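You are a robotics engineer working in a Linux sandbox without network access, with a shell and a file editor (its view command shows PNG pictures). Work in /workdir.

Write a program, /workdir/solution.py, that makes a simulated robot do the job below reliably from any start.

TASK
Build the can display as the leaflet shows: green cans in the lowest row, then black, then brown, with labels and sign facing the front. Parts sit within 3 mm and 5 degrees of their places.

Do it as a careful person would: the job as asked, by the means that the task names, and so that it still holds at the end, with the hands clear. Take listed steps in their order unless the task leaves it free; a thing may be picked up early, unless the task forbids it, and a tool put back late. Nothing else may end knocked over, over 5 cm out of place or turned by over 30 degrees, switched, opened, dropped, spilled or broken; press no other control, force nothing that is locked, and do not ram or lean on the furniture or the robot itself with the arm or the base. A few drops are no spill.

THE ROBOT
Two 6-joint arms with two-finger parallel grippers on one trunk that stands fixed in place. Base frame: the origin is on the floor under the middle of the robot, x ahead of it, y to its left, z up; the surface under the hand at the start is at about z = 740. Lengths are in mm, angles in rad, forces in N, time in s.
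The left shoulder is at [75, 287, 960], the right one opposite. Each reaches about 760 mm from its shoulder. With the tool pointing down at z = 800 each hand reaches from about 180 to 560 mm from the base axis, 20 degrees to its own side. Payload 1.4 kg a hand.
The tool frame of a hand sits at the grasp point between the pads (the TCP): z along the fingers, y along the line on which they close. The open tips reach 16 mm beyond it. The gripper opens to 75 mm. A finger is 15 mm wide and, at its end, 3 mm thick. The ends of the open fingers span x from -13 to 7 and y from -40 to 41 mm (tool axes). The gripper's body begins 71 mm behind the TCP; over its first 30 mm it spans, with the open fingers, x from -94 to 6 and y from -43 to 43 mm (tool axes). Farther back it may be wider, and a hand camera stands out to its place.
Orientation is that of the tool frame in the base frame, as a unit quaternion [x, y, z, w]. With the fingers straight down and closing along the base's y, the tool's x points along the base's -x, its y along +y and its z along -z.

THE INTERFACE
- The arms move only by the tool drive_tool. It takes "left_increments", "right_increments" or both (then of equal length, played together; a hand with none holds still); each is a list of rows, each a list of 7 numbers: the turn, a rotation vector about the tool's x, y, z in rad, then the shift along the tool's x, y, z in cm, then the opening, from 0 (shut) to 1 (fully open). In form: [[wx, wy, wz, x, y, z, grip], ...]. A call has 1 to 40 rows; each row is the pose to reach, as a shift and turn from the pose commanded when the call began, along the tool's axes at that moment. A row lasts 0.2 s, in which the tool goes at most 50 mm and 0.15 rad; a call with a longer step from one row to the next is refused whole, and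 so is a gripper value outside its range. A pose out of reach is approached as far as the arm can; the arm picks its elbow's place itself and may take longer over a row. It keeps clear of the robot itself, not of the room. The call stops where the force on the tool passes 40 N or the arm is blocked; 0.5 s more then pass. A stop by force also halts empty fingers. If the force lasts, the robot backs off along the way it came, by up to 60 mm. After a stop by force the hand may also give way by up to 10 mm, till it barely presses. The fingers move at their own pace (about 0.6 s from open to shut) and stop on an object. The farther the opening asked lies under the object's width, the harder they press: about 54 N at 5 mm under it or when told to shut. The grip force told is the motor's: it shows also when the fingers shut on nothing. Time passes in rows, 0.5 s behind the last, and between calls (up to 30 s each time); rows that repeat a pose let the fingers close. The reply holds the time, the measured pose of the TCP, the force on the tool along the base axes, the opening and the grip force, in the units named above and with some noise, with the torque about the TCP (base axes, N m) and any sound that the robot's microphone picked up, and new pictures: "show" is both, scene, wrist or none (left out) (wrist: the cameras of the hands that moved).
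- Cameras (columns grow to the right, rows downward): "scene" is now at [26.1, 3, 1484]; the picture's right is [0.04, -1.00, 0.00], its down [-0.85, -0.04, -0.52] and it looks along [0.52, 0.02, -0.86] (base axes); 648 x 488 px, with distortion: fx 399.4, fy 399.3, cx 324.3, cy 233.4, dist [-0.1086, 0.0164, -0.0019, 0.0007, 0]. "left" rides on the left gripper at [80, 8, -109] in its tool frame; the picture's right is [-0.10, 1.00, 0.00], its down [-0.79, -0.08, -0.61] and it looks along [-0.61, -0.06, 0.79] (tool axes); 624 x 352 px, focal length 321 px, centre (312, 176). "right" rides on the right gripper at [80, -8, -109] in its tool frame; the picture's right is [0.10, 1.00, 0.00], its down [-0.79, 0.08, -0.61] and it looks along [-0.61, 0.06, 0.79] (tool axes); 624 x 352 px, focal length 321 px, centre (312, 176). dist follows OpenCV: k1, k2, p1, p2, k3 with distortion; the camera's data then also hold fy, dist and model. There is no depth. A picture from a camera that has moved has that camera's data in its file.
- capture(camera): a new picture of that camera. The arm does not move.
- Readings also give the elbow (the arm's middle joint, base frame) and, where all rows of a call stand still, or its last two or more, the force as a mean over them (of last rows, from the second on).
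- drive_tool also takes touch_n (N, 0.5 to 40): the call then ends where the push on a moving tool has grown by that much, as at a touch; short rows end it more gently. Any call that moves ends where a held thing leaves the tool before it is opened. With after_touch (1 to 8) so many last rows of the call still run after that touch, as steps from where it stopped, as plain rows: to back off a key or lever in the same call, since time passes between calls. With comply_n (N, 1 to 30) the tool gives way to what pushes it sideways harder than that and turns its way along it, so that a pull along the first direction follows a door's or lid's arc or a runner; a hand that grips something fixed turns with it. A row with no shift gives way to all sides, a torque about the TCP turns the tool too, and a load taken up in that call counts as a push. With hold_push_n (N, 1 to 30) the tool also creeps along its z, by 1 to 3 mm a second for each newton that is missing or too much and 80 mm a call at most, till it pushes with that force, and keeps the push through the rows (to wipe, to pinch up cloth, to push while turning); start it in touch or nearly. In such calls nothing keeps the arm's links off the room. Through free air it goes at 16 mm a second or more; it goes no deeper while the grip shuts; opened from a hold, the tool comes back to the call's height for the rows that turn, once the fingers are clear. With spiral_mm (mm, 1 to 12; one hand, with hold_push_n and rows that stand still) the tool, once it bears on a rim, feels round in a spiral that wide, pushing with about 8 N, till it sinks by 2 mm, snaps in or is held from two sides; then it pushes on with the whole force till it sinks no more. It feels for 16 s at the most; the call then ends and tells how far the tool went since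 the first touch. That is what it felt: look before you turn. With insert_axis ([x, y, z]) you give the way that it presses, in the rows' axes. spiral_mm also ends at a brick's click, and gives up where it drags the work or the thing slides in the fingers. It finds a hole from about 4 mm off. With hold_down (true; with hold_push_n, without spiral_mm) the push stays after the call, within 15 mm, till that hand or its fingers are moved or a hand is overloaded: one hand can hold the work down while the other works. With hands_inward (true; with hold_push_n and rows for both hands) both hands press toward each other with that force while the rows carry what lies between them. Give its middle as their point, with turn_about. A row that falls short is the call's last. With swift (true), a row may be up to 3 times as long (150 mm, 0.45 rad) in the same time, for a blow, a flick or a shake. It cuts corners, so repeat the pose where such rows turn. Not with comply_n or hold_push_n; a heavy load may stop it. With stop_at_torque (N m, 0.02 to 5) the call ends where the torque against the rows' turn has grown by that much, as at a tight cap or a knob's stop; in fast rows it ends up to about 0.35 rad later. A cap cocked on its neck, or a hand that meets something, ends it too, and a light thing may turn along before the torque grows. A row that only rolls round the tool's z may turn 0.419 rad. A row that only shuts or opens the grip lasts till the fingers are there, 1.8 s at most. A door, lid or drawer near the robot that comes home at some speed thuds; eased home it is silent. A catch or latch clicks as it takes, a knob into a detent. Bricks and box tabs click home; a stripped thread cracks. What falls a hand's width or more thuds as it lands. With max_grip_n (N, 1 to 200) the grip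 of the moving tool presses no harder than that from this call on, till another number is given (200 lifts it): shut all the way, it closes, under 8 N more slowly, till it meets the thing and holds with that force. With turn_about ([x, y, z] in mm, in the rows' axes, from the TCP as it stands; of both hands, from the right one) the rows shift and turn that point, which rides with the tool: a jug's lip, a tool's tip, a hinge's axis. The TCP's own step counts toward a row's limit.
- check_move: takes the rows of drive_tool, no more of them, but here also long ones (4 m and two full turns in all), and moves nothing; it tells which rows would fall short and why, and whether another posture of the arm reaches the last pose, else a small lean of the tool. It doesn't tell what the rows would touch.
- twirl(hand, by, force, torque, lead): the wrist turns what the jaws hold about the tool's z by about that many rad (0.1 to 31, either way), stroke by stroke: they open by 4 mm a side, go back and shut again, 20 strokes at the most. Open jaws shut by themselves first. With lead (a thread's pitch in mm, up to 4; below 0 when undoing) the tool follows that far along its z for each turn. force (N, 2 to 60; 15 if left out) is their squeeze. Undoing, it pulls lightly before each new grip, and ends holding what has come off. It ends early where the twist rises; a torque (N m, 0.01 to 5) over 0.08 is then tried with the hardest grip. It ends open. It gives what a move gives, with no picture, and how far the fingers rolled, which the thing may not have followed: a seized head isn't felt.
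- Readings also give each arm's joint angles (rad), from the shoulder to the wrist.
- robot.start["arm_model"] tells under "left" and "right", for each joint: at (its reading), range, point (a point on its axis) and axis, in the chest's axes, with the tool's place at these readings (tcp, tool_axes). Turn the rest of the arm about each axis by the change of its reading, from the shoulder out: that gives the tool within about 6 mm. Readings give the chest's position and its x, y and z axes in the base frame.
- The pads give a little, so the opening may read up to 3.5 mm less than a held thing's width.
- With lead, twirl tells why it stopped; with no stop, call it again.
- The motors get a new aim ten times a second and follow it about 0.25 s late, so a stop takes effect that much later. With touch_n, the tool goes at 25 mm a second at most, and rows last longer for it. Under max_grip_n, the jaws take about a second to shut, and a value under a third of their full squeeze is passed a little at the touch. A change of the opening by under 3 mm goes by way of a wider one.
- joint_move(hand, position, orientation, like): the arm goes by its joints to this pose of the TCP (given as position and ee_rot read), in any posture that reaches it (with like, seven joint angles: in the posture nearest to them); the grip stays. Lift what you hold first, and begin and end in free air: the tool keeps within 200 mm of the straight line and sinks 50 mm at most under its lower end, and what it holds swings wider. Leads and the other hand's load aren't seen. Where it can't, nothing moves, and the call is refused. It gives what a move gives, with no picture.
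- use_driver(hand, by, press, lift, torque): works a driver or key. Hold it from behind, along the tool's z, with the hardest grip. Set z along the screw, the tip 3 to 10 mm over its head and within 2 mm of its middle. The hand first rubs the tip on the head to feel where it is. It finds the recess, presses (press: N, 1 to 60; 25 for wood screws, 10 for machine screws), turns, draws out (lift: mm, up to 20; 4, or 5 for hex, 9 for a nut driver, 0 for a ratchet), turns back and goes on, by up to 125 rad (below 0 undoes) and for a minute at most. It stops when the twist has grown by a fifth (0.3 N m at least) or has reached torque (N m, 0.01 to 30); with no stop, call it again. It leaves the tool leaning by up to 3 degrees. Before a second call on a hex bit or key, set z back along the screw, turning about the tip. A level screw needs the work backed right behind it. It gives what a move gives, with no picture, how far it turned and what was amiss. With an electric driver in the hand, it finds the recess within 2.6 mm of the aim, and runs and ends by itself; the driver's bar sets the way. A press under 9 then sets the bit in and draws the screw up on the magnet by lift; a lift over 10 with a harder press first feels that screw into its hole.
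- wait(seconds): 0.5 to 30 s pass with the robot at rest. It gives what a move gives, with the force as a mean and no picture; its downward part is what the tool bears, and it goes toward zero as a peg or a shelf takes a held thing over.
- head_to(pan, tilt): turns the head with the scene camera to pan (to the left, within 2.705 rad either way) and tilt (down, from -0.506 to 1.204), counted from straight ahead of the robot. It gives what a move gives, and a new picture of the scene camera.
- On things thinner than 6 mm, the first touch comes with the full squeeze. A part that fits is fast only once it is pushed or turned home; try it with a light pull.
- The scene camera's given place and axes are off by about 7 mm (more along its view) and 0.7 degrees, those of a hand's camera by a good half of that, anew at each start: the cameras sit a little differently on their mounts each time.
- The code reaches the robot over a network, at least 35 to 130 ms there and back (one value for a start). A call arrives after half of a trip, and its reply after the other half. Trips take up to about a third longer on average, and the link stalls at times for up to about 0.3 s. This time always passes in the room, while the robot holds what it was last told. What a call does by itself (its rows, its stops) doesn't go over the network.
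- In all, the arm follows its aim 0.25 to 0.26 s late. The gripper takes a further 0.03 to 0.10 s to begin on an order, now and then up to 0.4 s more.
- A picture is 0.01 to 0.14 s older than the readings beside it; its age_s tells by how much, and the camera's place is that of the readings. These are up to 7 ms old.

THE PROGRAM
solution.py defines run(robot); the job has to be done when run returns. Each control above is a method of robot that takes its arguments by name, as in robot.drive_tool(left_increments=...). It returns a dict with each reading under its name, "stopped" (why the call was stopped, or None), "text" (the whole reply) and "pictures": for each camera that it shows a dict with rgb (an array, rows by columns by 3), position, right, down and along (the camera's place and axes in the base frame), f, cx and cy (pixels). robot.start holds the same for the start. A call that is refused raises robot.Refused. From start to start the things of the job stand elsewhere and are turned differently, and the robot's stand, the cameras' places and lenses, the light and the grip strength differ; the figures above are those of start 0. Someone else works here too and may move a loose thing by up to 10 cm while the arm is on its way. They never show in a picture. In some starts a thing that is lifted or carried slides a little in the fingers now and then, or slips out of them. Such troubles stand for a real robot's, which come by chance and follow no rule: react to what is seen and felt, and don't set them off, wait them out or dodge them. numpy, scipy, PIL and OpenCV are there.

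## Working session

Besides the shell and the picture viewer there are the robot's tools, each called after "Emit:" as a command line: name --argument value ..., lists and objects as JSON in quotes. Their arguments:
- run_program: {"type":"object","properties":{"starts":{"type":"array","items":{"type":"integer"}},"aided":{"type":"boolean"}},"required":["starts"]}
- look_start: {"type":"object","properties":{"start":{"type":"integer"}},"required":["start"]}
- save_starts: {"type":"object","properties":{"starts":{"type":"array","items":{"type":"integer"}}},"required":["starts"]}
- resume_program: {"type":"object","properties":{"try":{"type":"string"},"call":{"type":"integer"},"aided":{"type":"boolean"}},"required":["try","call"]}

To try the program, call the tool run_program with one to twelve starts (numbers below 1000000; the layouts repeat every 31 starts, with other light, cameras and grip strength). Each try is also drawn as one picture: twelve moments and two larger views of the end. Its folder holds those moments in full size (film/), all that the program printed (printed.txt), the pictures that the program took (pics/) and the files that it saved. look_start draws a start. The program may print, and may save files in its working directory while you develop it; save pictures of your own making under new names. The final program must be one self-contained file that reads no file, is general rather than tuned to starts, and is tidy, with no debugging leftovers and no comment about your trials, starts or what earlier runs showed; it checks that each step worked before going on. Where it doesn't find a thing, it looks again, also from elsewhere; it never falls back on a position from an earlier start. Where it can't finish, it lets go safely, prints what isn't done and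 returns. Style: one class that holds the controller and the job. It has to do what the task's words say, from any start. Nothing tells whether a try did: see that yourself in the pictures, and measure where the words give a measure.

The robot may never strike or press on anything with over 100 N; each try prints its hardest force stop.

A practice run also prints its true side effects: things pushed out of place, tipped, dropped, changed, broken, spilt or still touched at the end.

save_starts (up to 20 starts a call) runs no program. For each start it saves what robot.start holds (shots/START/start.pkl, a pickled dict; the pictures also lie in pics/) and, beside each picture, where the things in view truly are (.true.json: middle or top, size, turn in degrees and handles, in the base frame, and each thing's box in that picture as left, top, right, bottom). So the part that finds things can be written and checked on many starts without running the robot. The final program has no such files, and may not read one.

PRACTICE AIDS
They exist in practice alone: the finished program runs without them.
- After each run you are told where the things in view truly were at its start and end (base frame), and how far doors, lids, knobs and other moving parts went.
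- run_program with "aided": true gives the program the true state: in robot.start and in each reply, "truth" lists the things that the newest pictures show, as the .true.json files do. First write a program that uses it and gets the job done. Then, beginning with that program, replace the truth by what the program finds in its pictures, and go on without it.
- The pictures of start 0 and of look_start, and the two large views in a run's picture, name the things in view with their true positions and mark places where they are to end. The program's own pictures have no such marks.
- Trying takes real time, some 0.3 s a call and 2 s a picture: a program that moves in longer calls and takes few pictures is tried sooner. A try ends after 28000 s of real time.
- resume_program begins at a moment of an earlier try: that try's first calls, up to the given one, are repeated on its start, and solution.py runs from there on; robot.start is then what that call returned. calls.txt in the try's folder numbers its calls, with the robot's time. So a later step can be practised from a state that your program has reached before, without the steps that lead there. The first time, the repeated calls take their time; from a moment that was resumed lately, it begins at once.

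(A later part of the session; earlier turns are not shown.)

Emit:
run_program --starts '[94,95,97,98,99,100,102,105,107,111,117,103]' --aided true

```text
start 94: the program ran to its end; ended at 975 s after 487 calls; force stops 0; side effects: none; picture: runs/041_start94/film.png
truly, at the start (base frame, mm): display base middle [380.0, -2.0, 752.0], turned -90.0 degrees; stepped side middle [523.0, -192.0, 835.0], turned 2.0 degrees; stepped side middle [525.0, -237.0, 835.0], turned 2.0 degrees; three-well shelf middle [326.0, 309.0, 746.0], turned -91.0 degrees; slim sweet corn tuna can middle [345.0, -257.0, 768.0], turned -143.0 degrees; slim sweet corn tuna can middle [388.0, -437.0, 768.0], turned -65.0 degrees; slim sweet corn tuna can middle [610.0, -350.0, 768.0], turned -18.0 degrees; three-well shelf middle [419.0, 303.0, 746.0], turned -94.0 degrees; slim hot pepper tuna can middle [283.0, -469.0, 768.0], turned -145.0 degrees; slim hot pepper tuna can middle [487.0, -353.0, 768.0], turned -47.0 degrees; slim hot pepper tuna can middle [556.0, -447.0, 768.0], turned -128.0 degrees; two-well shelf middle [552.0, 295.0, 746.0], turned -81.0 degrees; slim sweet pepper tuna can middle [398.0, -354.0, 768.0], turned -29.0 degrees; slim sweet pepper tuna can middle [471.0, -437.0, 768.0], turned -125.0 degrees; header sign middle [527.0, -282.0, 778.0], turned -178.0 degrees; tuna fillet tin middle [290.0, -580.0, 753.0], turned -87.0 degrees
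truly, at the end (base frame, mm): display base middle [380.0, -2.0, 752.0], turned -90.0 degrees; stepped side middle [381.0, 114.0, 838.0], turned 0.0 degrees; stepped side middle [380.0, -116.0, 838.0], turned 0.0 degrees; three-well shelf middle [367.0, -2.0, 815.0], turned 90.0 degrees; slim sweet corn tuna can middle [306.0, 73.0, 814.0], turned -91.0 degrees; slim sweet corn tuna can middle [305.0, 0.0, 814.0], turned -91.0 degrees; slim sweet corn tuna can middle [304.0, -75.0, 814.0], turned -90.0 degrees; three-well shelf middle [305.0, -1.0, 785.0], turned 90.0 degrees; slim hot pepper tuna can middle [368.0, 74.0, 844.0], turned -89.0 degrees; slim hot pepper tuna can middle [367.0, -76.0, 844.0], turned -90.0 degrees; slim hot pepper tuna can middle [367.0, -3.0, 844.0], turned -87.0 degrees; two-well shelf middle [429.0, -2.0, 845.0], turned 90.0 degrees; slim sweet pepper tuna can middle [429.0, -42.0, 874.0], turned -89.0 degrees; slim sweet pepper tuna can middle [429.0, 39.0, 874.0], turned -91.0 degrees; header sign middle [473.0, -2.0, 932.0], turned -90.0 degrees; tuna fillet tin middle [290.0, -580.0, 753.0], turned -87.0 degrees
[487] The display is built.
wall 1829 cpu 155 {'head_to': 3, 'drive_tool': 1257, 'capture': 332} calls 487 t 974.9 placed 14

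start 95: the program ran to its end; ended at 631 s after 233 calls; force stops 0; side effects: none; picture: runs/041_start95/film.png
truly, at the start (base frame, mm): display base middle [366.0, -1.0, 752.0], turned -170.0 degrees; stepped side middle [444.0, -183.0, 835.0], turned 3.0 degrees; stepped side middle [446.0, -228.0, 835.0], turned 3.0 degrees; three-well shelf middle [308.0, 307.0, 746.0], turned 102.0 degrees; slim sweet corn tuna can middle [275.0, -335.0, 768.0], turned -123.0 degrees; slim sweet corn tuna can middle [388.0, -437.0, 768.0], turned -65.0 degrees; slim sweet corn tuna can middle [655.0, -300.0, 768.0], turned -11.0 degrees; three-well shelf middle [434.0, 315.0, 746.0], turned -82.0 degrees; slim hot pepper tuna can middle [277.0, -455.0, 768.0], turned -32.0 degrees; slim hot pepper tuna can middle [510.0, -351.0, 768.0], turned -10.0 degrees; slim hot pepper tuna can middle [594.0, -456.0, 768.0], turned -132.0 degrees; two-well shelf middle [595.0, 251.0, 746.0], turned -91.0 degrees; slim sweet pepper tuna can middle [366.0, -354.0, 768.0], turned -28.0 degrees; slim sweet pepper tuna can middle [474.0, -448.0, 768.0], turned -122.0 degrees; header sign middle [449.0, -273.0, 778.0], turned -177.0 degrees; panel rest middle [446.0, -228.0, 750.0], turned -87.0 degrees
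truly, at the end (base frame, mm): display base middle [366.0, -1.0, 752.0], turned -170.0 degrees; stepped side middle [444.0, -183.0, 835.0], turned 3.0 degrees; stepped side middle [446.0, -228.0, 835.0], turned 3.0 degrees; three-well shelf middle [308.0, 307.0, 746.0], turned 102.0 degrees; slim sweet corn tuna can middle [275.0, -335.0, 768.0], turned -123.0 degrees; slim sweet corn tuna can middle [388.0, -437.0, 768.0], turned -65.0 degrees; slim sweet corn tuna can middle [655.0, -300.0, 768.0], turned -11.0 degrees; three-well shelf middle [434.0, 315.0, 746.0], turned -82.0 degrees; slim hot pepper tuna can middle [277.0, -455.0, 768.0], turned -32.0 degrees; slim hot pepper tuna can middle [510.0, -351.0, 768.0], turned -10.0 degrees; slim hot pepper tuna can middle [594.0, -456.0, 768.0], turned -132.0 degrees; two-well shelf middle [595.0, 251.0, 746.0], turned -91.0 degrees; slim sweet pepper tuna can middle [366.0, -354.0, 768.0], turned -28.0 degrees; slim sweet pepper tuna can middle [474.0, -448.0, 768.0], turned -122.0 degrees; header sign middle [449.0, -273.0, 778.0], turned -177.0 degrees; tuna fillet tin middle [290.0, -580.0, 753.0], turned -87.0 degrees
[50] Setback: a can is not to be found
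[64] Setback: a can is not to be found
[78] Setback: a can is not to be found
[92] Setback: a can is not to be found
[106] Setback: a can is not to be found
[120] Setback: a can is not to be found
[134] Setback: a can is not to be found
[148] Setback: a can is not to be found
[162] Setback: a can is not to be found
[176] Setback: a can is not to be found
[190] Setback: a can is not to be found
[204] Setback: a can is not to be found
[218] Setback: a can is not to be found
[232] Setback: a can is not to be found
[233] Not done: left side, right side, lowest shelf, middle shelf, top shelf, sign, brown can 1 of the top row, brown can 2 of the top row, black can 1 of the middle row, black can 2 of the middle row, black can 3 of the middle row, green can 1 of the lowest row, green can 2 of the lowest row, green can 3 of the lowest row
wall 1077 cpu 247 {'head_to': 2, 'drive_tool': 543, 'capture': 160} calls 233 t 630.9 placed 0

start 97: the program ran to its end; ended at 1060 s after 527 calls; force stops 0; side effects: none; picture: runs/041_start97/film.png
truly, at the start (base frame, mm): display base middle [496.0, 87.0, 752.0], turned -95.0 degrees; stepped side middle [495.0, -90.0, 835.0], turned 1.0 degrees; stepped side middle [496.0, -135.0, 835.0], turned 1.0 degrees; three-well shelf middle [369.0, 389.0, 746.0], turned -98.0 degrees; slim sweet corn tuna can middle [316.0, -223.0, 768.0], turned -122.0 degrees; slim sweet corn tuna can middle [425.0, -343.0, 768.0], turned -87.0 degrees; slim sweet corn tuna can middle [729.0, -232.0, 768.0], turned -57.0 degrees; three-well shelf middle [469.0, 406.0, 746.0], turned -88.0 degrees; slim hot pepper tuna can middle [348.0, -377.0, 768.0], turned 168.0 degrees; slim hot pepper tuna can middle [571.0, -257.0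, 768.0], turned -77.0 degrees; slim hot pepper tuna can middle [655.0, -348.0, 768.0], turned -118.0 degrees; two-well shelf middle [560.0, 391.0, 746.0], turned -90.0 degrees; slim sweet pepper tuna can middle [418.0, -259.0, 768.0], turned -50.0 degrees; slim sweet pepper tuna can middle [525.0, -355.0, 768.0], turned -147.0 degrees; header sign middle [497.0, -180.0, 778.0], turned -179.0 degrees; tuna fillet tin middle [340.0, -480.0, 753.0], turned -87.0 degrees
truly, at the end (base frame, mm): display base middle [375.0, 77.0, 752.0], turned -92.0 degrees; stepped side middle [378.0, 192.0, 838.0], turned -2.0 degrees; stepped side middle [371.0, -38.0, 838.0], turned -2.0 degrees; three-well shelf middle [299.0, 79.0, 785.0], turned 88.0 degrees; slim sweet corn tuna can middle [299.0, 80.0, 814.0], turned -92.0 degrees; slim sweet corn tuna can middle [301.0, 153.0, 814.0], turned -90.0 degrees; slim sweet corn tuna can middle [297.0, 3.0, 814.0], turned -91.0 degrees; three-well shelf middle [361.0, 77.0, 815.0], turned 88.0 degrees; slim hot pepper tuna can middle [359.0, 2.0, 844.0], turned -93.0 degrees; slim hot pepper tuna can middle [361.0, 78.0, 844.0], turned -92.0 degrees; slim hot pepper tuna can middle [363.0, 151.0, 844.0], turned -93.0 degrees; two-well shelf middle [423.0, 76.0, 845.0], turned 88.0 degrees; slim sweet pepper tuna can middle [421.0, 36.0, 874.0], turned -91.0 degrees; slim sweet pepper tuna can middle [425.0, 117.0, 874.0], turned -92.0 degrees; header sign middle [467.0, 75.0, 932.0], turned -92.0 degrees; tuna fillet tin middle [340.0, -480.0, 753.0], turned -87.0 degrees
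[527] The display is built.
wall 2010 cpu 175 {'head_to': 3, 'drive_tool': 1365, 'capture': 376} calls 527 t 1060.0 placed 14

start 98: the program ran to its end; ended at 1173 s after 598 calls; force stops 0; side effects: none; picture: runs/041_start98/film.png
truly, at the start (base frame, mm): display base middle [550.0, 107.0, 752.0], turned -171.0 degrees; stepped side middle [479.0, -78.0, 835.0], turned 0.0 degrees; stepped side middle [479.0, -123.0, 835.0], turned 0.0 degrees; three-well shelf middle [347.0, 407.0, 746.0], turned -104.0 degrees; slim sweet corn tuna can middle [352.0, -253.0, 768.0], turned -134.0 degrees; slim sweet corn tuna can middle [438.0, -337.0, 768.0], turned -65.0 degrees; slim sweet corn tuna can middle [657.0, -181.0, 768.0], turned -68.0 degrees; three-well shelf middle [470.0, 399.0, 746.0], turned -93.0 degrees; slim hot pepper tuna can middle [339.0, -346.0, 768.0], turned -38.0 degrees; slim hot pepper tuna can middle [528.0, -246.0, 768.0], turned -13.0 degrees; slim hot pepper tuna can middle [646.0, -310.0, 768.0], turned -157.0 degrees; two-well shelf middle [560.0, 400.0, 746.0], turned -91.0 degrees; slim sweet pepper tuna can middle [438.0, -255.0, 768.0], turned -45.0 degrees; slim sweet pepper tuna can middle [546.0, -338.0, 768.0], turned -127.0 degrees; header sign middle [479.0, -168.0, 778.0], turned 180.0 degrees; tuna fillet tin middle [340.0, -480.0, 753.0], turned -87.0 degrees
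truly, at the end (base frame, mm): display base middle [378.0, 74.0, 752.0], turned -91.0 degrees; stepped side middle [380.0, 188.0, 838.0], turned -1.0 degrees; stepped side middle [375.0, -42.0, 838.0], turned -1.0 degrees; three-well shelf middle [364.0, 73.0, 815.0], turned 89.0 degrees; slim sweet corn tuna can middle [303.0, 148.0, 814.0], turned -92.0 degrees; slim sweet corn tuna can middle [302.0, 73.0, 814.0], turned -90.0 degrees; slim sweet corn tuna can middle [300.0, -2.0, 814.0], turned -89.0 degrees; three-well shelf middle [302.0, 74.0, 785.0], turned 89.0 degrees; slim hot pepper tuna can middle [363.0, -1.0, 844.0], turned -92.0 degrees; slim hot pepper tuna can middle [366.0, 148.0, 844.0], turned -92.0 degrees; slim hot pepper tuna can middle [365.0, 73.0, 844.0], turned -91.0 degrees; two-well shelf middle [426.0, 73.0, 845.0], turned 89.0 degrees; slim sweet pepper tuna can middle [428.0, 112.0, 874.0], turned -92.0 degrees; slim sweet pepper tuna can middle [425.0, 32.0, 874.0], turned -92.0 degrees; header sign middle [470.0, 71.0, 932.0], turned -91.0 degrees; tuna fillet tin middle [340.0, -480.0, 753.0], turned -87.0 degrees
[598] The display is built.
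wall 2105 cpu 192 {'head_to': 3, 'drive_tool': 1446, 'capture': 366} calls 598 t 1172.5 placed 14

start 99: the program ran to its end; ended at 1017 s after 511 calls; force stops 0; side effects: none; picture: runs/041_start99/film.png
truly, at the start (base frame, mm): display base middle [378.0, 50.0, 752.0], turned -85.0 degrees; stepped side middle [435.0, -140.0, 835.0], turned 0.0 degrees; stepped side middle [435.0, -185.0, 835.0], turned 0.0 degrees; three-well shelf middle [299.0, 351.0, 746.0], turned 95.0 degrees; slim sweet corn tuna can middle [305.0, -305.0, 768.0], turned -125.0 degrees; slim sweet corn tuna can middle [390.0, -424.0, 768.0], turned -83.0 degrees; slim sweet corn tuna can middle [657.0, -297.0, 768.0], turned -25.0 degrees; three-well shelf middle [452.0, 340.0, 746.0], turned -91.0 degrees; slim hot pepper tuna can middle [305.0, -401.0, 768.0], turned -56.0 degrees; slim hot pepper tuna can middle [487.0, -309.0, 768.0], turned -15.0 degrees; slim hot pepper tuna can middle [654.0, -382.0, 768.0], turned -110.0 degrees; two-well shelf middle [650.0, 352.0, 746.0], turned -86.0 degrees; slim sweet pepper tuna can middle [388.0, -305.0, 768.0], turned -45.0 degrees; slim sweet pepper tuna can middle [512.0, -387.0, 768.0], turned -126.0 degrees; header sign middle [435.0, -230.0, 778.0], turned -180.0 degrees; tuna fillet tin middle [290.0, -530.0, 753.0], turned -87.0 degrees
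truly, at the end (base frame, mm): display base middle [364.0, 16.0, 752.0], turned -91.0 degrees; stepped side middle [365.0, 132.0, 838.0], turned -1.0 degrees; stepped side middle [362.0, -98.0, 838.0], turned -1.0 degrees; three-well shelf middle [289.0, 17.0, 785.0], turned -91.0 degrees; slim sweet corn tuna can middle [289.0, 91.0, 814.0], turned -91.0 degrees; slim sweet corn tuna can middle [289.0, 18.0, 814.0], turned -91.0 degrees; slim sweet corn tuna can middle [288.0, -59.0, 814.0], turned -91.0 degrees; three-well shelf middle [350.0, 16.0, 815.0], turned -91.0 degrees; slim hot pepper tuna can middle [350.0, -59.0, 844.0], turned -91.0 degrees; slim hot pepper tuna can middle [351.0, 92.0, 844.0], turned -91.0 degrees; slim hot pepper tuna can middle [351.0, 17.0, 844.0], turned -91.0 degrees; two-well shelf middle [413.0, 16.0, 845.0], turned -91.0 degrees; slim sweet pepper tuna can middle [412.0, 57.0, 874.0], turned -91.0 degrees; slim sweet pepper tuna can middle [412.0, -24.0, 874.0], turned -91.0 degrees; header sign middle [456.0, 15.0, 932.0], turned -91.0 degrees; tuna fillet tin middle [290.0, -530.0, 753.0], turned -87.0 degrees
[511] The display is built.
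wall 1906 cpu 169 {'head_to': 3, 'drive_tool': 1301, 'capture': 337} calls 511 t 1017.3 placed 14

start 100: the program ran to its end; ended at 1476 s after 719 calls; force stops 1, the hardest at 40 N; side effects: none; picture: runs/041_start100/film.png
truly, at the start (base frame, mm): display base middle [344.0, 6.0, 752.0], turned -89.0 degrees; stepped side middle [362.0, -184.0, 835.0], turned 4.0 degrees; stepped side middle [365.0, -229.0, 835.0], turned 4.0 degrees; three-well shelf middle [234.0, 312.0, 746.0], turned -89.0 degrees; slim sweet corn tuna can middle [235.0, -366.0, 768.0], turned -88.0 degrees; slim sweet corn tuna can middle [334.0, -461.0, 768.0], turned -61.0 degrees; slim sweet corn tuna can middle [558.0, -311.0, 768.0], turned -47.0 degrees; three-well shelf middle [353.0, 324.0, 746.0], turned -90.0 degrees; slim hot pepper tuna can middle [214.0, -474.0, 768.0], turned 5.0 degrees; slim hot pepper tuna can middle [438.0, -349.0, 768.0], turned -49.0 degrees; slim hot pepper tuna can middle [571.0, -417.0, 768.0], turned -125.0 degrees; two-well shelf middle [464.0, 308.0, 746.0], turned -92.0 degrees; slim sweet pepper tuna can middle [331.0, -366.0, 768.0], turned -40.0 degrees; slim sweet pepper tuna can middle [430.0, -451.0, 768.0], turned -113.0 degrees; header sign middle [368.0, -274.0, 778.0], turned -176.0 degrees; panel rest middle [365.0, -229.0, 750.0], turned -86.0 degrees
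truly, at the end (base frame, mm): display base middle [458.0, -184.0, 752.0], turned 60.0 degrees; stepped side middle [514.0, -81.0, 846.0], turned -30.0 degrees; stepped side middle [365.0, -255.0, 848.0], turned -30.0 degrees; three-well shelf middle [426.0, -162.0, 825.0], turned -131.0 degrees; slim sweet corn tuna can middle [226.0, -379.0, 768.0], turned -83.0 degrees; slim sweet corn tuna can middle [333.0, -462.0, 768.0], turned -61.0 degrees; slim sweet corn tuna can middle [627.0, -425.0, 767.0], turned -15.0 degrees; three-well shelf middle [370.0, -131.0, 801.0], turned 49.0 degrees; slim hot pepper tuna can middle [176.0, -83.0, 766.0], turned 70.0 degrees; slim hot pepper tuna can middle [431.0, -164.0, 854.0], turned 140.0 degrees; slim hot pepper tuna can middle [477.0, -107.0, 853.0], turned -104.0 degrees; two-well shelf middle [482.0, -192.0, 850.0], turned 49.0 degrees; slim sweet pepper tuna can middle [621.0, -196.0, 768.0], turned 172.0 degrees; slim sweet pepper tuna can middle [478.0, -290.0, 791.0], turned 53.0 degrees; header sign middle [563.0, -227.0, 850.0], turned -110.0 degrees; panel rest middle [316.0, -340.0, 750.0], turned -128.0 degrees
[595] Setback: the right arm cannot reach that far
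[599] Setback: the right arm stopped: stopped in row 14 (right hand): the force on the tool passed its limit at 40 N (the readings are from after the stop); the commanded pose is now the measured one
[612] Setback: the right arm stopped: stopped in row 40 (right hand): the arm was blocked (hand on something outside); the commanded pose is now the measured one
[615] Setback: the right arm stopped: stopped in row 18 (right hand): the arm was blocked; the commanded pose is now the measured one
[646] Setback: the right arm cannot reach that far
[646] Setback: the green can 1 of the lowest row did not go in
[654] Setback: the right arm stopped: stopped in row 21 (right hand): the arm was blocked (forearm on something outside); the commanded pose is now the measured one
[677] Setback: a base is not to be found
[688] Setback: a base is not to be found
[692] Setback: a base is not to be found
[695] Setback: a base is not to be found
[698] Setback: a base is not to be found
[701] Setback: a base is not to be found
[704] Setback: a base is not to be found
[707] Setback: a base is not to be found
[710] Setback: a base is not to be found
[713] Setback: a base is not to be found
[716] Setback: a base is not to be found
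[719] Setback: a base is not to be found
[719] Not done: green can 1 of the lowest row, green can 2 of the lowest row, green can 3 of the lowest row
wall 2954 cpu 290 {'head_to': 3, 'drive_tool': 2075, 'capture': 482} calls 719 t 1433.6 placed 11

start 102: the program ran to its end; ended at 1530 s after 807 calls; force stops 0; side effects: none; picture: runs/041_start102/film.png
truly, at the start (base frame, mm): display base middle [493.0, 87.0, 752.0], turned 2.0 degrees; stepped side middle [441.0, -83.0, 835.0], turned -1.0 degrees; stepped side middle [440.0, -128.0, 835.0], turned -1.0 degrees; three-well shelf middle [441.0, 395.0, 746.0], turned -119.0 degrees; slim sweet corn tuna can middle [310.0, -246.0, 768.0], turned -126.0 degrees; slim sweet corn tuna can middle [438.0, -337.0, 768.0], turned -65.0 degrees; slim sweet corn tuna can middle [604.0, -255.0, 768.0], turned -45.0 degrees; three-well shelf middle [303.0, 383.0, 746.0], turned 91.0 degrees; slim hot pepper tuna can middle [350.0, -346.0, 768.0], turned -103.0 degrees; slim hot pepper tuna can middle [521.0, -255.0, 768.0], turned -45.0 degrees; slim hot pepper tuna can middle [714.0, -323.0, 768.0], turned -151.0 degrees; two-well shelf middle [684.0, 350.0, 746.0], turned -35.0 degrees; slim sweet pepper tuna can middle [405.0, -251.0, 768.0], turned -24.0 degrees; slim sweet pepper tuna can middle [583.0, -350.0, 768.0], turned -126.0 degrees; header sign middle [439.0, -173.0, 778.0], turned 179.0 degrees; tuna fillet tin middle [340.0, -480.0, 753.0], turned -87.0 degrees
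truly, at the end (base frame, mm): display base middle [381.0, 70.0, 752.0], turned -90.0 degrees; stepped side middle [382.0, 185.0, 838.0], turned 0.0 degrees; stepped side middle [380.0, -45.0, 838.0], turned 0.0 degrees; three-well shelf middle [367.0, 70.0, 815.0], turned 90.0 degrees; slim sweet corn tuna can middle [304.0, -6.0, 814.0], turned -89.0 degrees; slim sweet corn tuna can middle [305.0, 144.0, 814.0], turned -89.0 degrees; slim sweet corn tuna can middle [304.0, 69.0, 814.0], turned -91.0 degrees; three-well shelf middle [305.0, 70.0, 785.0], turned -90.0 degrees; slim hot pepper tuna can middle [367.0, 70.0, 844.0], turned -90.0 degrees; slim hot pepper tuna can middle [367.0, 144.0, 844.0], turned -90.0 degrees; slim hot pepper tuna can middle [366.0, -4.0, 844.0], turned -91.0 degrees; two-well shelf middle [430.0, 71.0, 845.0], turned -91.0 degrees; slim sweet pepper tuna can middle [428.0, 30.0, 874.0], turned -89.0 degrees; slim sweet pepper tuna can middle [430.0, 110.0, 874.0], turned -91.0 degrees; header sign middle [473.0, 71.0, 932.0], turned -90.0 degrees; tuna fillet tin middle [340.0, -480.0, 753.0], turned -87.0 degrees
[274] Setback: the left arm stopped: stopped in row 13 (left hand): the held thing left the tool; the commanded pose is now the measured one
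[275] Setback: a part slipped out of the left hand
[407] Setback: the right arm stopped: stopped in row 9 (right hand): the held thing left the tool; the commanded pose is now the measured one
[408] Setback: a part slipped out of the right hand
[807] The display is built.
wall 2747 cpu 207 {'head_to': 2, 'drive_tool': 2021, 'capture': 417} calls 807 t 1529.9 placed 14

start 105: the program ran to its end; ended at 1238 s after 499 calls; force stops 0; side effects: none; picture: runs/041_start105/film.png
truly, at the start (base frame, mm): display base middle [375.0, 46.0, 752.0], turned 92.0 degrees; stepped side middle [355.0, -146.0, 835.0], turned 0.0 degrees; stepped side middle [356.0, -191.0, 835.0], turned 0.0 degrees; three-well shelf middle [279.0, 362.0, 746.0], turned -87.0 degrees; slim sweet corn tuna can middle [255.0, -305.0, 768.0], turned -125.0 degrees; slim sweet corn tuna can middle [338.0, -434.0, 768.0], turned -95.0 degrees; slim sweet corn tuna can middle [621.0, -280.0, 768.0], turned -53.0 degrees; three-well shelf middle [370.0, 334.0, 746.0], turned -89.0 degrees; slim hot pepper tuna can middle [227.0, -414.0, 768.0], turned -51.0 degrees; slim hot pepper tuna can middle [421.0, -305.0, 768.0], turned -45.0 degrees; slim hot pepper tuna can middle [571.0, -411.0, 768.0], turned -157.0 degrees; two-well shelf middle [574.0, 419.0, 746.0], turned -160.0 degrees; slim sweet pepper tuna can middle [338.0, -305.0, 768.0], turned -45.0 degrees; slim sweet pepper tuna can middle [455.0, -381.0, 768.0], turned -102.0 degrees; header sign middle [356.0, -236.0, 778.0], turned -180.0 degrees; panel rest middle [356.0, -191.0, 750.0], turned -90.0 degrees
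truly, at the end (base frame, mm): display base middle [358.0, 6.0, 752.0], turned -92.0 degrees; stepped side middle [362.0, 121.0, 838.0], turned -2.0 degrees; stepped side middle [354.0, -109.0, 838.0], turned -2.0 degrees; three-well shelf middle [345.0, 5.0, 815.0], turned 88.0 degrees; slim sweet corn tuna can middle [255.0, -305.0, 768.0], turned -125.0 degrees; slim sweet corn tuna can middle [338.0, -434.0, 768.0], turned -95.0 degrees; slim sweet corn tuna can middle [621.0, -280.0, 768.0], turned -53.0 degrees; three-well shelf middle [284.0, 8.0, 785.0], turned 88.0 degrees; slim hot pepper tuna can middle [227.0, -414.0, 768.0], turned -51.0 degrees; slim hot pepper tuna can middle [421.0, -305.0, 768.0], turned -45.0 degrees; slim hot pepper tuna can middle [571.0, -411.0, 768.0], turned -157.0 degrees; two-well shelf middle [407.0, 5.0, 845.0], turned 88.0 degrees; slim sweet pepper tuna can middle [338.0, -305.0, 768.0], turned -45.0 degrees; slim sweet pepper tuna can middle [455.0, -381.0, 768.0], turned -102.0 degrees; header sign middle [356.0, -238.0, 778.0], turned 180.0 degrees; tuna fillet tin middle [240.0, -530.0, 753.0], turned -87.0 degrees
[329] Setback: no sign is within reach
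[342] Setback: no sign is within reach
[355] Setback: no sign is within reach
[368] Setback: no sign is within reach
[381] Setback: no sign is within reach
[394] Setback: no sign is within reach
[407] Setback: no sign is within reach
[420] Setback: no sign is within reach
[433] Setback: no sign is within reach
[446] Setback: no sign is within reach
[459] Setback: no sign is within reach
[472] Setback: no sign is within reach
[485] Setback: no sign is within reach
[498] Setback: no sign is within reach
[499] Not done: sign, brown can 1 of the top row, brown can 2 of the top row, black can 1 of the middle row, black can 2 of the middle row, black can 3 of the middle row, green can 1 of the lowest row, green can 2 of the lowest row, green can 3 of the lowest row
wall 1907 cpu 193 {'head_to': 3, 'drive_tool': 1312, 'capture': 293} calls 499 t 1238.5 placed 5

start 107: the program ran to its end; ended at 1166 s after 572 calls; force stops 0; side effects: none; picture: runs/041_start107/film.png
truly, at the start (base frame, mm): display base middle [505.0, 90.0, 752.0], turned -97.0 degrees; stepped side middle [535.0, -90.0, 835.0], turned 0.0 degrees; stepped side middle [535.0, -135.0, 835.0], turned 0.0 degrees; three-well shelf middle [396.0, 399.0, 746.0], turned 112.0 degrees; slim sweet corn tuna can middle [405.0, -255.0, 768.0], turned -125.0 degrees; slim sweet corn tuna can middle [488.0, -337.0, 768.0], turned -65.0 degrees; slim sweet corn tuna can middle [733.0, -240.0, 768.0], turned -16.0 degrees; three-well shelf middle [541.0, 388.0, 746.0], turned -92.0 degrees; slim hot pepper tuna can middle [369.0, -369.0, 768.0], turned -62.0 degrees; slim hot pepper tuna can middle [571.0, -255.0, 768.0], turned -45.0 degrees; slim hot pepper tuna can middle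 [688.0, -347.0, 768.0], turned -150.0 degrees; two-well shelf middle [628.0, 389.0, 746.0], turned -89.0 degrees; slim sweet pepper tuna can middle [488.0, -250.0, 768.0], turned 93.0 degrees; slim sweet pepper tuna can middle [597.0, -343.0, 768.0], turned -125.0 degrees; header sign middle [535.0, -180.0, 778.0], turned -180.0 degrees; tuna fillet tin middle [390.0, -480.0, 753.0], turned -87.0 degrees
truly, at the end (base frame, mm): display base middle [408.0, 74.0, 752.0], turned -91.0 degrees; stepped side middle [411.0, 189.0, 838.0], turned -1.0 degrees; stepped side middle [405.0, -41.0, 838.0], turned -1.0 degrees; three-well shelf middle [332.0, 75.0, 785.0], turned 88.0 degrees; slim sweet corn tuna can middle [335.0, 151.0, 814.0], turned -92.0 degrees; slim sweet corn tuna can middle [331.0, 74.0, 814.0], turned -89.0 degrees; slim sweet corn tuna can middle [330.0, 0.0, 814.0], turned -92.0 degrees; three-well shelf middle [395.0, 74.0, 815.0], turned 89.0 degrees; slim hot pepper tuna can middle [393.0, -1.0, 844.0], turned -92.0 degrees; slim hot pepper tuna can middle [396.0, 149.0, 844.0], turned -93.0 degrees; slim hot pepper tuna can middle [395.0, 74.0, 844.0], turned -93.0 degrees; two-well shelf middle [456.0, 73.0, 845.0], turned 89.0 degrees; slim sweet pepper tuna can middle [457.0, 114.0, 874.0], turned -92.0 degrees; slim sweet pepper tuna can middle [456.0, 32.0, 874.0], turned -93.0 degrees; header sign middle [501.0, 71.0, 932.0], turned -92.0 degrees; tuna fillet tin middle [390.0, -480.0, 753.0], turned -87.0 degrees
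[241] Setback: a sign was not where it had been
[246] Setback: a sign was not where it had been
[572] The display is built.
wall 2068 cpu 181 {'head_to': 2, 'drive_tool': 1398, 'capture': 386} calls 572 t 1166.1 placed 14

start 111: the program ran to its end; ended at 923 s after 529 calls; force stops 0; side effects: none; picture: runs/041_start111/film.png
truly, at the start (base frame, mm): display base middle [320.0, 77.0, 752.0], turned 179.0 degrees; stepped side middle [317.0, -86.0, 835.0], turned 3.0 degrees; stepped side middle [319.0, -131.0, 835.0], turned 3.0 degrees; three-well shelf middle [247.0, 347.0, 746.0], turned -69.0 degrees; slim sweet corn tuna can middle [244.0, -246.0, 768.0], turned -119.0 degrees; slim sweet corn tuna can middle [338.0, -337.0, 768.0], turned -65.0 degrees; slim sweet corn tuna can middle [626.0, -241.0, 768.0], turned -20.0 degrees; three-well shelf middle [401.0, 356.0, 746.0], turned -83.0 degrees; slim hot pepper tuna can middle [224.0, -364.0, 768.0], turned -39.0 degrees; slim hot pepper tuna can middle [502.0, -157.0, 768.0], turned -10.0 degrees; slim hot pepper tuna can middle [537.0, -284.0, 768.0], turned -118.0 degrees; two-well shelf middle [543.0, 333.0, 746.0], turned 103.0 degrees; slim sweet pepper tuna can middle [343.0, -249.0, 768.0], turned -33.0 degrees; slim sweet pepper tuna can middle [425.0, -270.0, 768.0], turned -102.0 degrees; header sign middle [321.0, -176.0, 778.0], turned -177.0 degrees; tuna fillet tin middle [240.0, -480.0, 753.0], turned -87.0 degrees
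truly, at the end (base frame, mm): display base middle [357.0, 68.0, 752.0], turned -89.0 degrees; stepped side middle [357.0, 183.0, 838.0], turned 1.0 degrees; stepped side middle [359.0, -47.0, 838.0], turned 1.0 degrees; three-well shelf middle [346.0, 67.0, 815.0], turned 91.0 degrees; slim sweet corn tuna can middle [244.0, -246.0, 768.0], turned -119.0 degrees; slim sweet corn tuna can middle [338.0, -337.0, 768.0], turned -65.0 degrees; slim sweet corn tuna can middle [626.0, -241.0, 768.0], turned -20.0 degrees; three-well shelf middle [284.0, 67.0, 785.0], turned 91.0 degrees; slim hot pepper tuna can middle [224.0, -364.0, 768.0], turned -39.0 degrees; slim hot pepper tuna can middle [502.0, -157.0, 768.0], turned -10.0 degrees; slim hot pepper tuna can middle [537.0, -284.0, 768.0], turned -118.0 degrees; two-well shelf middle [407.0, 68.0, 845.0], turned 91.0 degrees; slim sweet pepper tuna can middle [343.0, -249.0, 768.0], turned -33.0 degrees; slim sweet pepper tuna can middle [425.0, -270.0, 768.0], turned -102.0 degrees; header sign middle [322.0, -181.0, 778.0], turned -177.0 degrees; tuna fillet tin middle [240.0, -480.0, 753.0], turned -87.0 degrees
[53] Setback: the left arm stopped: stopped in row 11 (left hand): the held thing left the tool; the commanded pose is now the measured one
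[54] Setback: a part slipped out of the left hand
[514] Setback: no sign is within reach
[515] Setback: no sign is within reach
[516] Setback: no sign is within reach
[517] Setback: no sign is within reach
[518] Setback: no sign is within reach
[519] Setback: no sign is within reach
[520] Setback: no sign is within reach
[521] Setback: no sign is within reach
[522] Setback: no sign is within reach
[523] Setback: no sign is within reach
[524] Setback: no sign is within reach
[525] Setback: no sign is within reach
[526] Setback: no sign is within reach
[527] Setback: no sign is within reach
[529] Not done: sign, brown can 1 of the top row, brown can 2 of the top row, black can 1 of the middle row, black can 2 of the middle row, black can 3 of the middle row, green can 1 of the lowest row, green can 2 of the lowest row, green can 3 of the lowest row
wall 1773 cpu 144 {'head_to': 3, 'drive_tool': 1258, 'capture': 265} calls 529 t 922.7 placed 5

start 117: the program ran to its end; ended at 1201 s after 614 calls; force stops 0; side effects: none; picture: runs/041_start117/film.png
truly, at the start (base frame, mm): display base middle [367.0, 7.0, 752.0], turned -92.0 degrees; stepped side middle [349.0, -173.0, 835.0], turned -7.0 degrees; stepped side middle [344.0, -218.0, 835.0], turned -7.0 degrees; three-well shelf middle [250.0, 292.0, 746.0], turned -74.0 degrees; slim sweet corn tuna can middle [216.0, -353.0, 768.0], turned -119.0 degrees; slim sweet corn tuna can middle [338.0, -437.0, 768.0], turned -65.0 degrees; slim sweet corn tuna can middle [632.0, -259.0, 768.0], turned -105.0 degrees; three-well shelf middle [361.0, 314.0, 746.0], turned -89.0 degrees; slim hot pepper tuna can middle [235.0, -471.0, 768.0], turned -60.0 degrees; slim hot pepper tuna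 can middle [450.0, -341.0, 768.0], turned -29.0 degrees; slim hot pepper tuna can middle [587.0, -392.0, 768.0], turned -111.0 degrees; two-well shelf middle [472.0, 309.0, 746.0], turned -97.0 degrees; slim sweet pepper tuna can middle [323.0, -342.0, 768.0], turned -42.0 degrees; slim sweet pepper tuna can middle [454.0, -439.0, 768.0], turned -154.0 degrees; header sign middle [339.0, -263.0, 778.0], turned 173.0 degrees; panel rest middle [344.0, -218.0, 750.0], turned -97.0 degrees
truly, at the end (base frame, mm): display base middle [368.0, 0.0, 752.0], turned -89.0 degrees; stepped side middle [367.0, 115.0, 838.0], turned 1.0 degrees; stepped side middle [370.0, -115.0, 838.0], turned 1.0 degrees; three-well shelf middle [356.0, 0.0, 815.0], turned -89.0 degrees; slim sweet corn tuna can middle [295.0, -76.0, 814.0], turned -89.0 degrees; slim sweet corn tuna can middle [292.0, 72.0, 814.0], turned -88.0 degrees; slim sweet corn tuna can middle [293.0, -2.0, 814.0], turned -90.0 degrees; three-well shelf middle [294.0, -2.0, 785.0], turned -89.0 degrees; slim hot pepper tuna can middle [356.0, -74.0, 844.0], turned -89.0 degrees; slim hot pepper tuna can middle [355.0, 1.0, 844.0], turned -89.0 degrees; slim hot pepper tuna can middle [353.0, 75.0, 844.0], turned -89.0 degrees; two-well shelf middle [417.0, 1.0, 845.0], turned 91.0 degrees; slim sweet pepper tuna can middle [418.0, -39.0, 874.0], turned -90.0 degrees; slim sweet pepper tuna can middle [417.0, 40.0, 874.0], turned -89.0 degrees; header sign middle [461.0, 2.0, 932.0], turned -89.0 degrees; panel rest middle [344.0, -219.0, 750.0], turned -97.0 degrees
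[614] The display is built.
wall 2105 cpu 187 {'head_to': 2, 'drive_tool': 1449, 'capture': 368} calls 614 t 1200.7 placed 14

start 103: the program ran to its end; ended at 1167 s after 590 calls; force stops 0; side effects: none; picture: runs/041_start103/film.png
truly, at the start (base frame, mm): display base middle [479.0, 32.0, 752.0], turned 174.0 degrees; stepped side middle [374.0, -135.0, 835.0], turned 2.0 degrees; stepped side middle [376.0, -180.0, 835.0], turned 2.0 degrees; three-well shelf middle [266.0, 318.0, 746.0], turned -88.0 degrees; slim sweet corn tuna can middle [291.0, -297.0, 768.0], turned -124.0 degrees; slim sweet corn tuna can middle [389.0, -407.0, 768.0], turned -69.0 degrees; slim sweet corn tuna can middle [614.0, -294.0, 768.0], turned -79.0 degrees; three-well shelf middle [443.0, 333.0, 746.0], turned -69.0 degrees; slim hot pepper tuna can middle [281.0, -424.0, 768.0], turned -55.0 degrees; slim hot pepper tuna can middle [577.0, -207.0, 768.0], turned -53.0 degrees; slim hot pepper tuna can middle [590.0, -426.0, 768.0], turned -95.0 degrees; two-well shelf middle [596.0, 369.0, 746.0], turned -91.0 degrees; slim sweet pepper tuna can middle [433.0, -296.0, 768.0], turned -32.0 degrees; slim sweet pepper tuna can middle [517.0, -343.0, 768.0], turned -104.0 degrees; header sign middle [378.0, -225.0, 778.0], turned -178.0 degrees; tuna fillet tin middle [290.0, -530.0, 753.0], turned -87.0 degrees
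truly, at the end (base frame, mm): display base middle [369.0, 17.0, 752.0], turned -91.0 degrees; stepped side middle [371.0, 132.0, 838.0], turned -1.0 degrees; stepped side middle [367.0, -98.0, 838.0], turned -1.0 degrees; three-well shelf middle [356.0, 17.0, 815.0], turned 89.0 degrees; slim sweet corn tuna can middle [293.0, -57.0, 814.0], turned -91.0 degrees; slim sweet corn tuna can middle [296.0, 94.0, 814.0], turned -92.0 degrees; slim sweet corn tuna can middle [293.0, 17.0, 814.0], turned -89.0 degrees; three-well shelf middle [294.0, 18.0, 785.0], turned -91.0 degrees; slim hot pepper tuna can middle [354.0, -58.0, 844.0], turned -92.0 degrees; slim hot pepper tuna can middle [357.0, 93.0, 844.0], turned -91.0 degrees; slim hot pepper tuna can middle [356.0, 16.0, 844.0], turned -90.0 degrees; two-well shelf middle [418.0, 16.0, 845.0], turned 89.0 degrees; slim sweet pepper tuna can middle [418.0, -25.0, 874.0], turned -92.0 degrees; slim sweet pepper tuna can middle [419.0, 56.0, 874.0], turned -91.0 degrees; header sign middle [462.0, 15.0, 932.0], turned -91.0 degrees; tuna fillet tin middle [290.0, -530.0, 753.0], turned -87.0 degrees
[46] Setback: a long row was not as it had been
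[132] Setback: a side was not where it had been
[340] Setback: a can was not where it had been
[590] The display is built.
wall 2082 cpu 197 {'head_to': 2, 'drive_tool': 1398, 'capture': 383} calls 590 t 1166.8 placed 14
```

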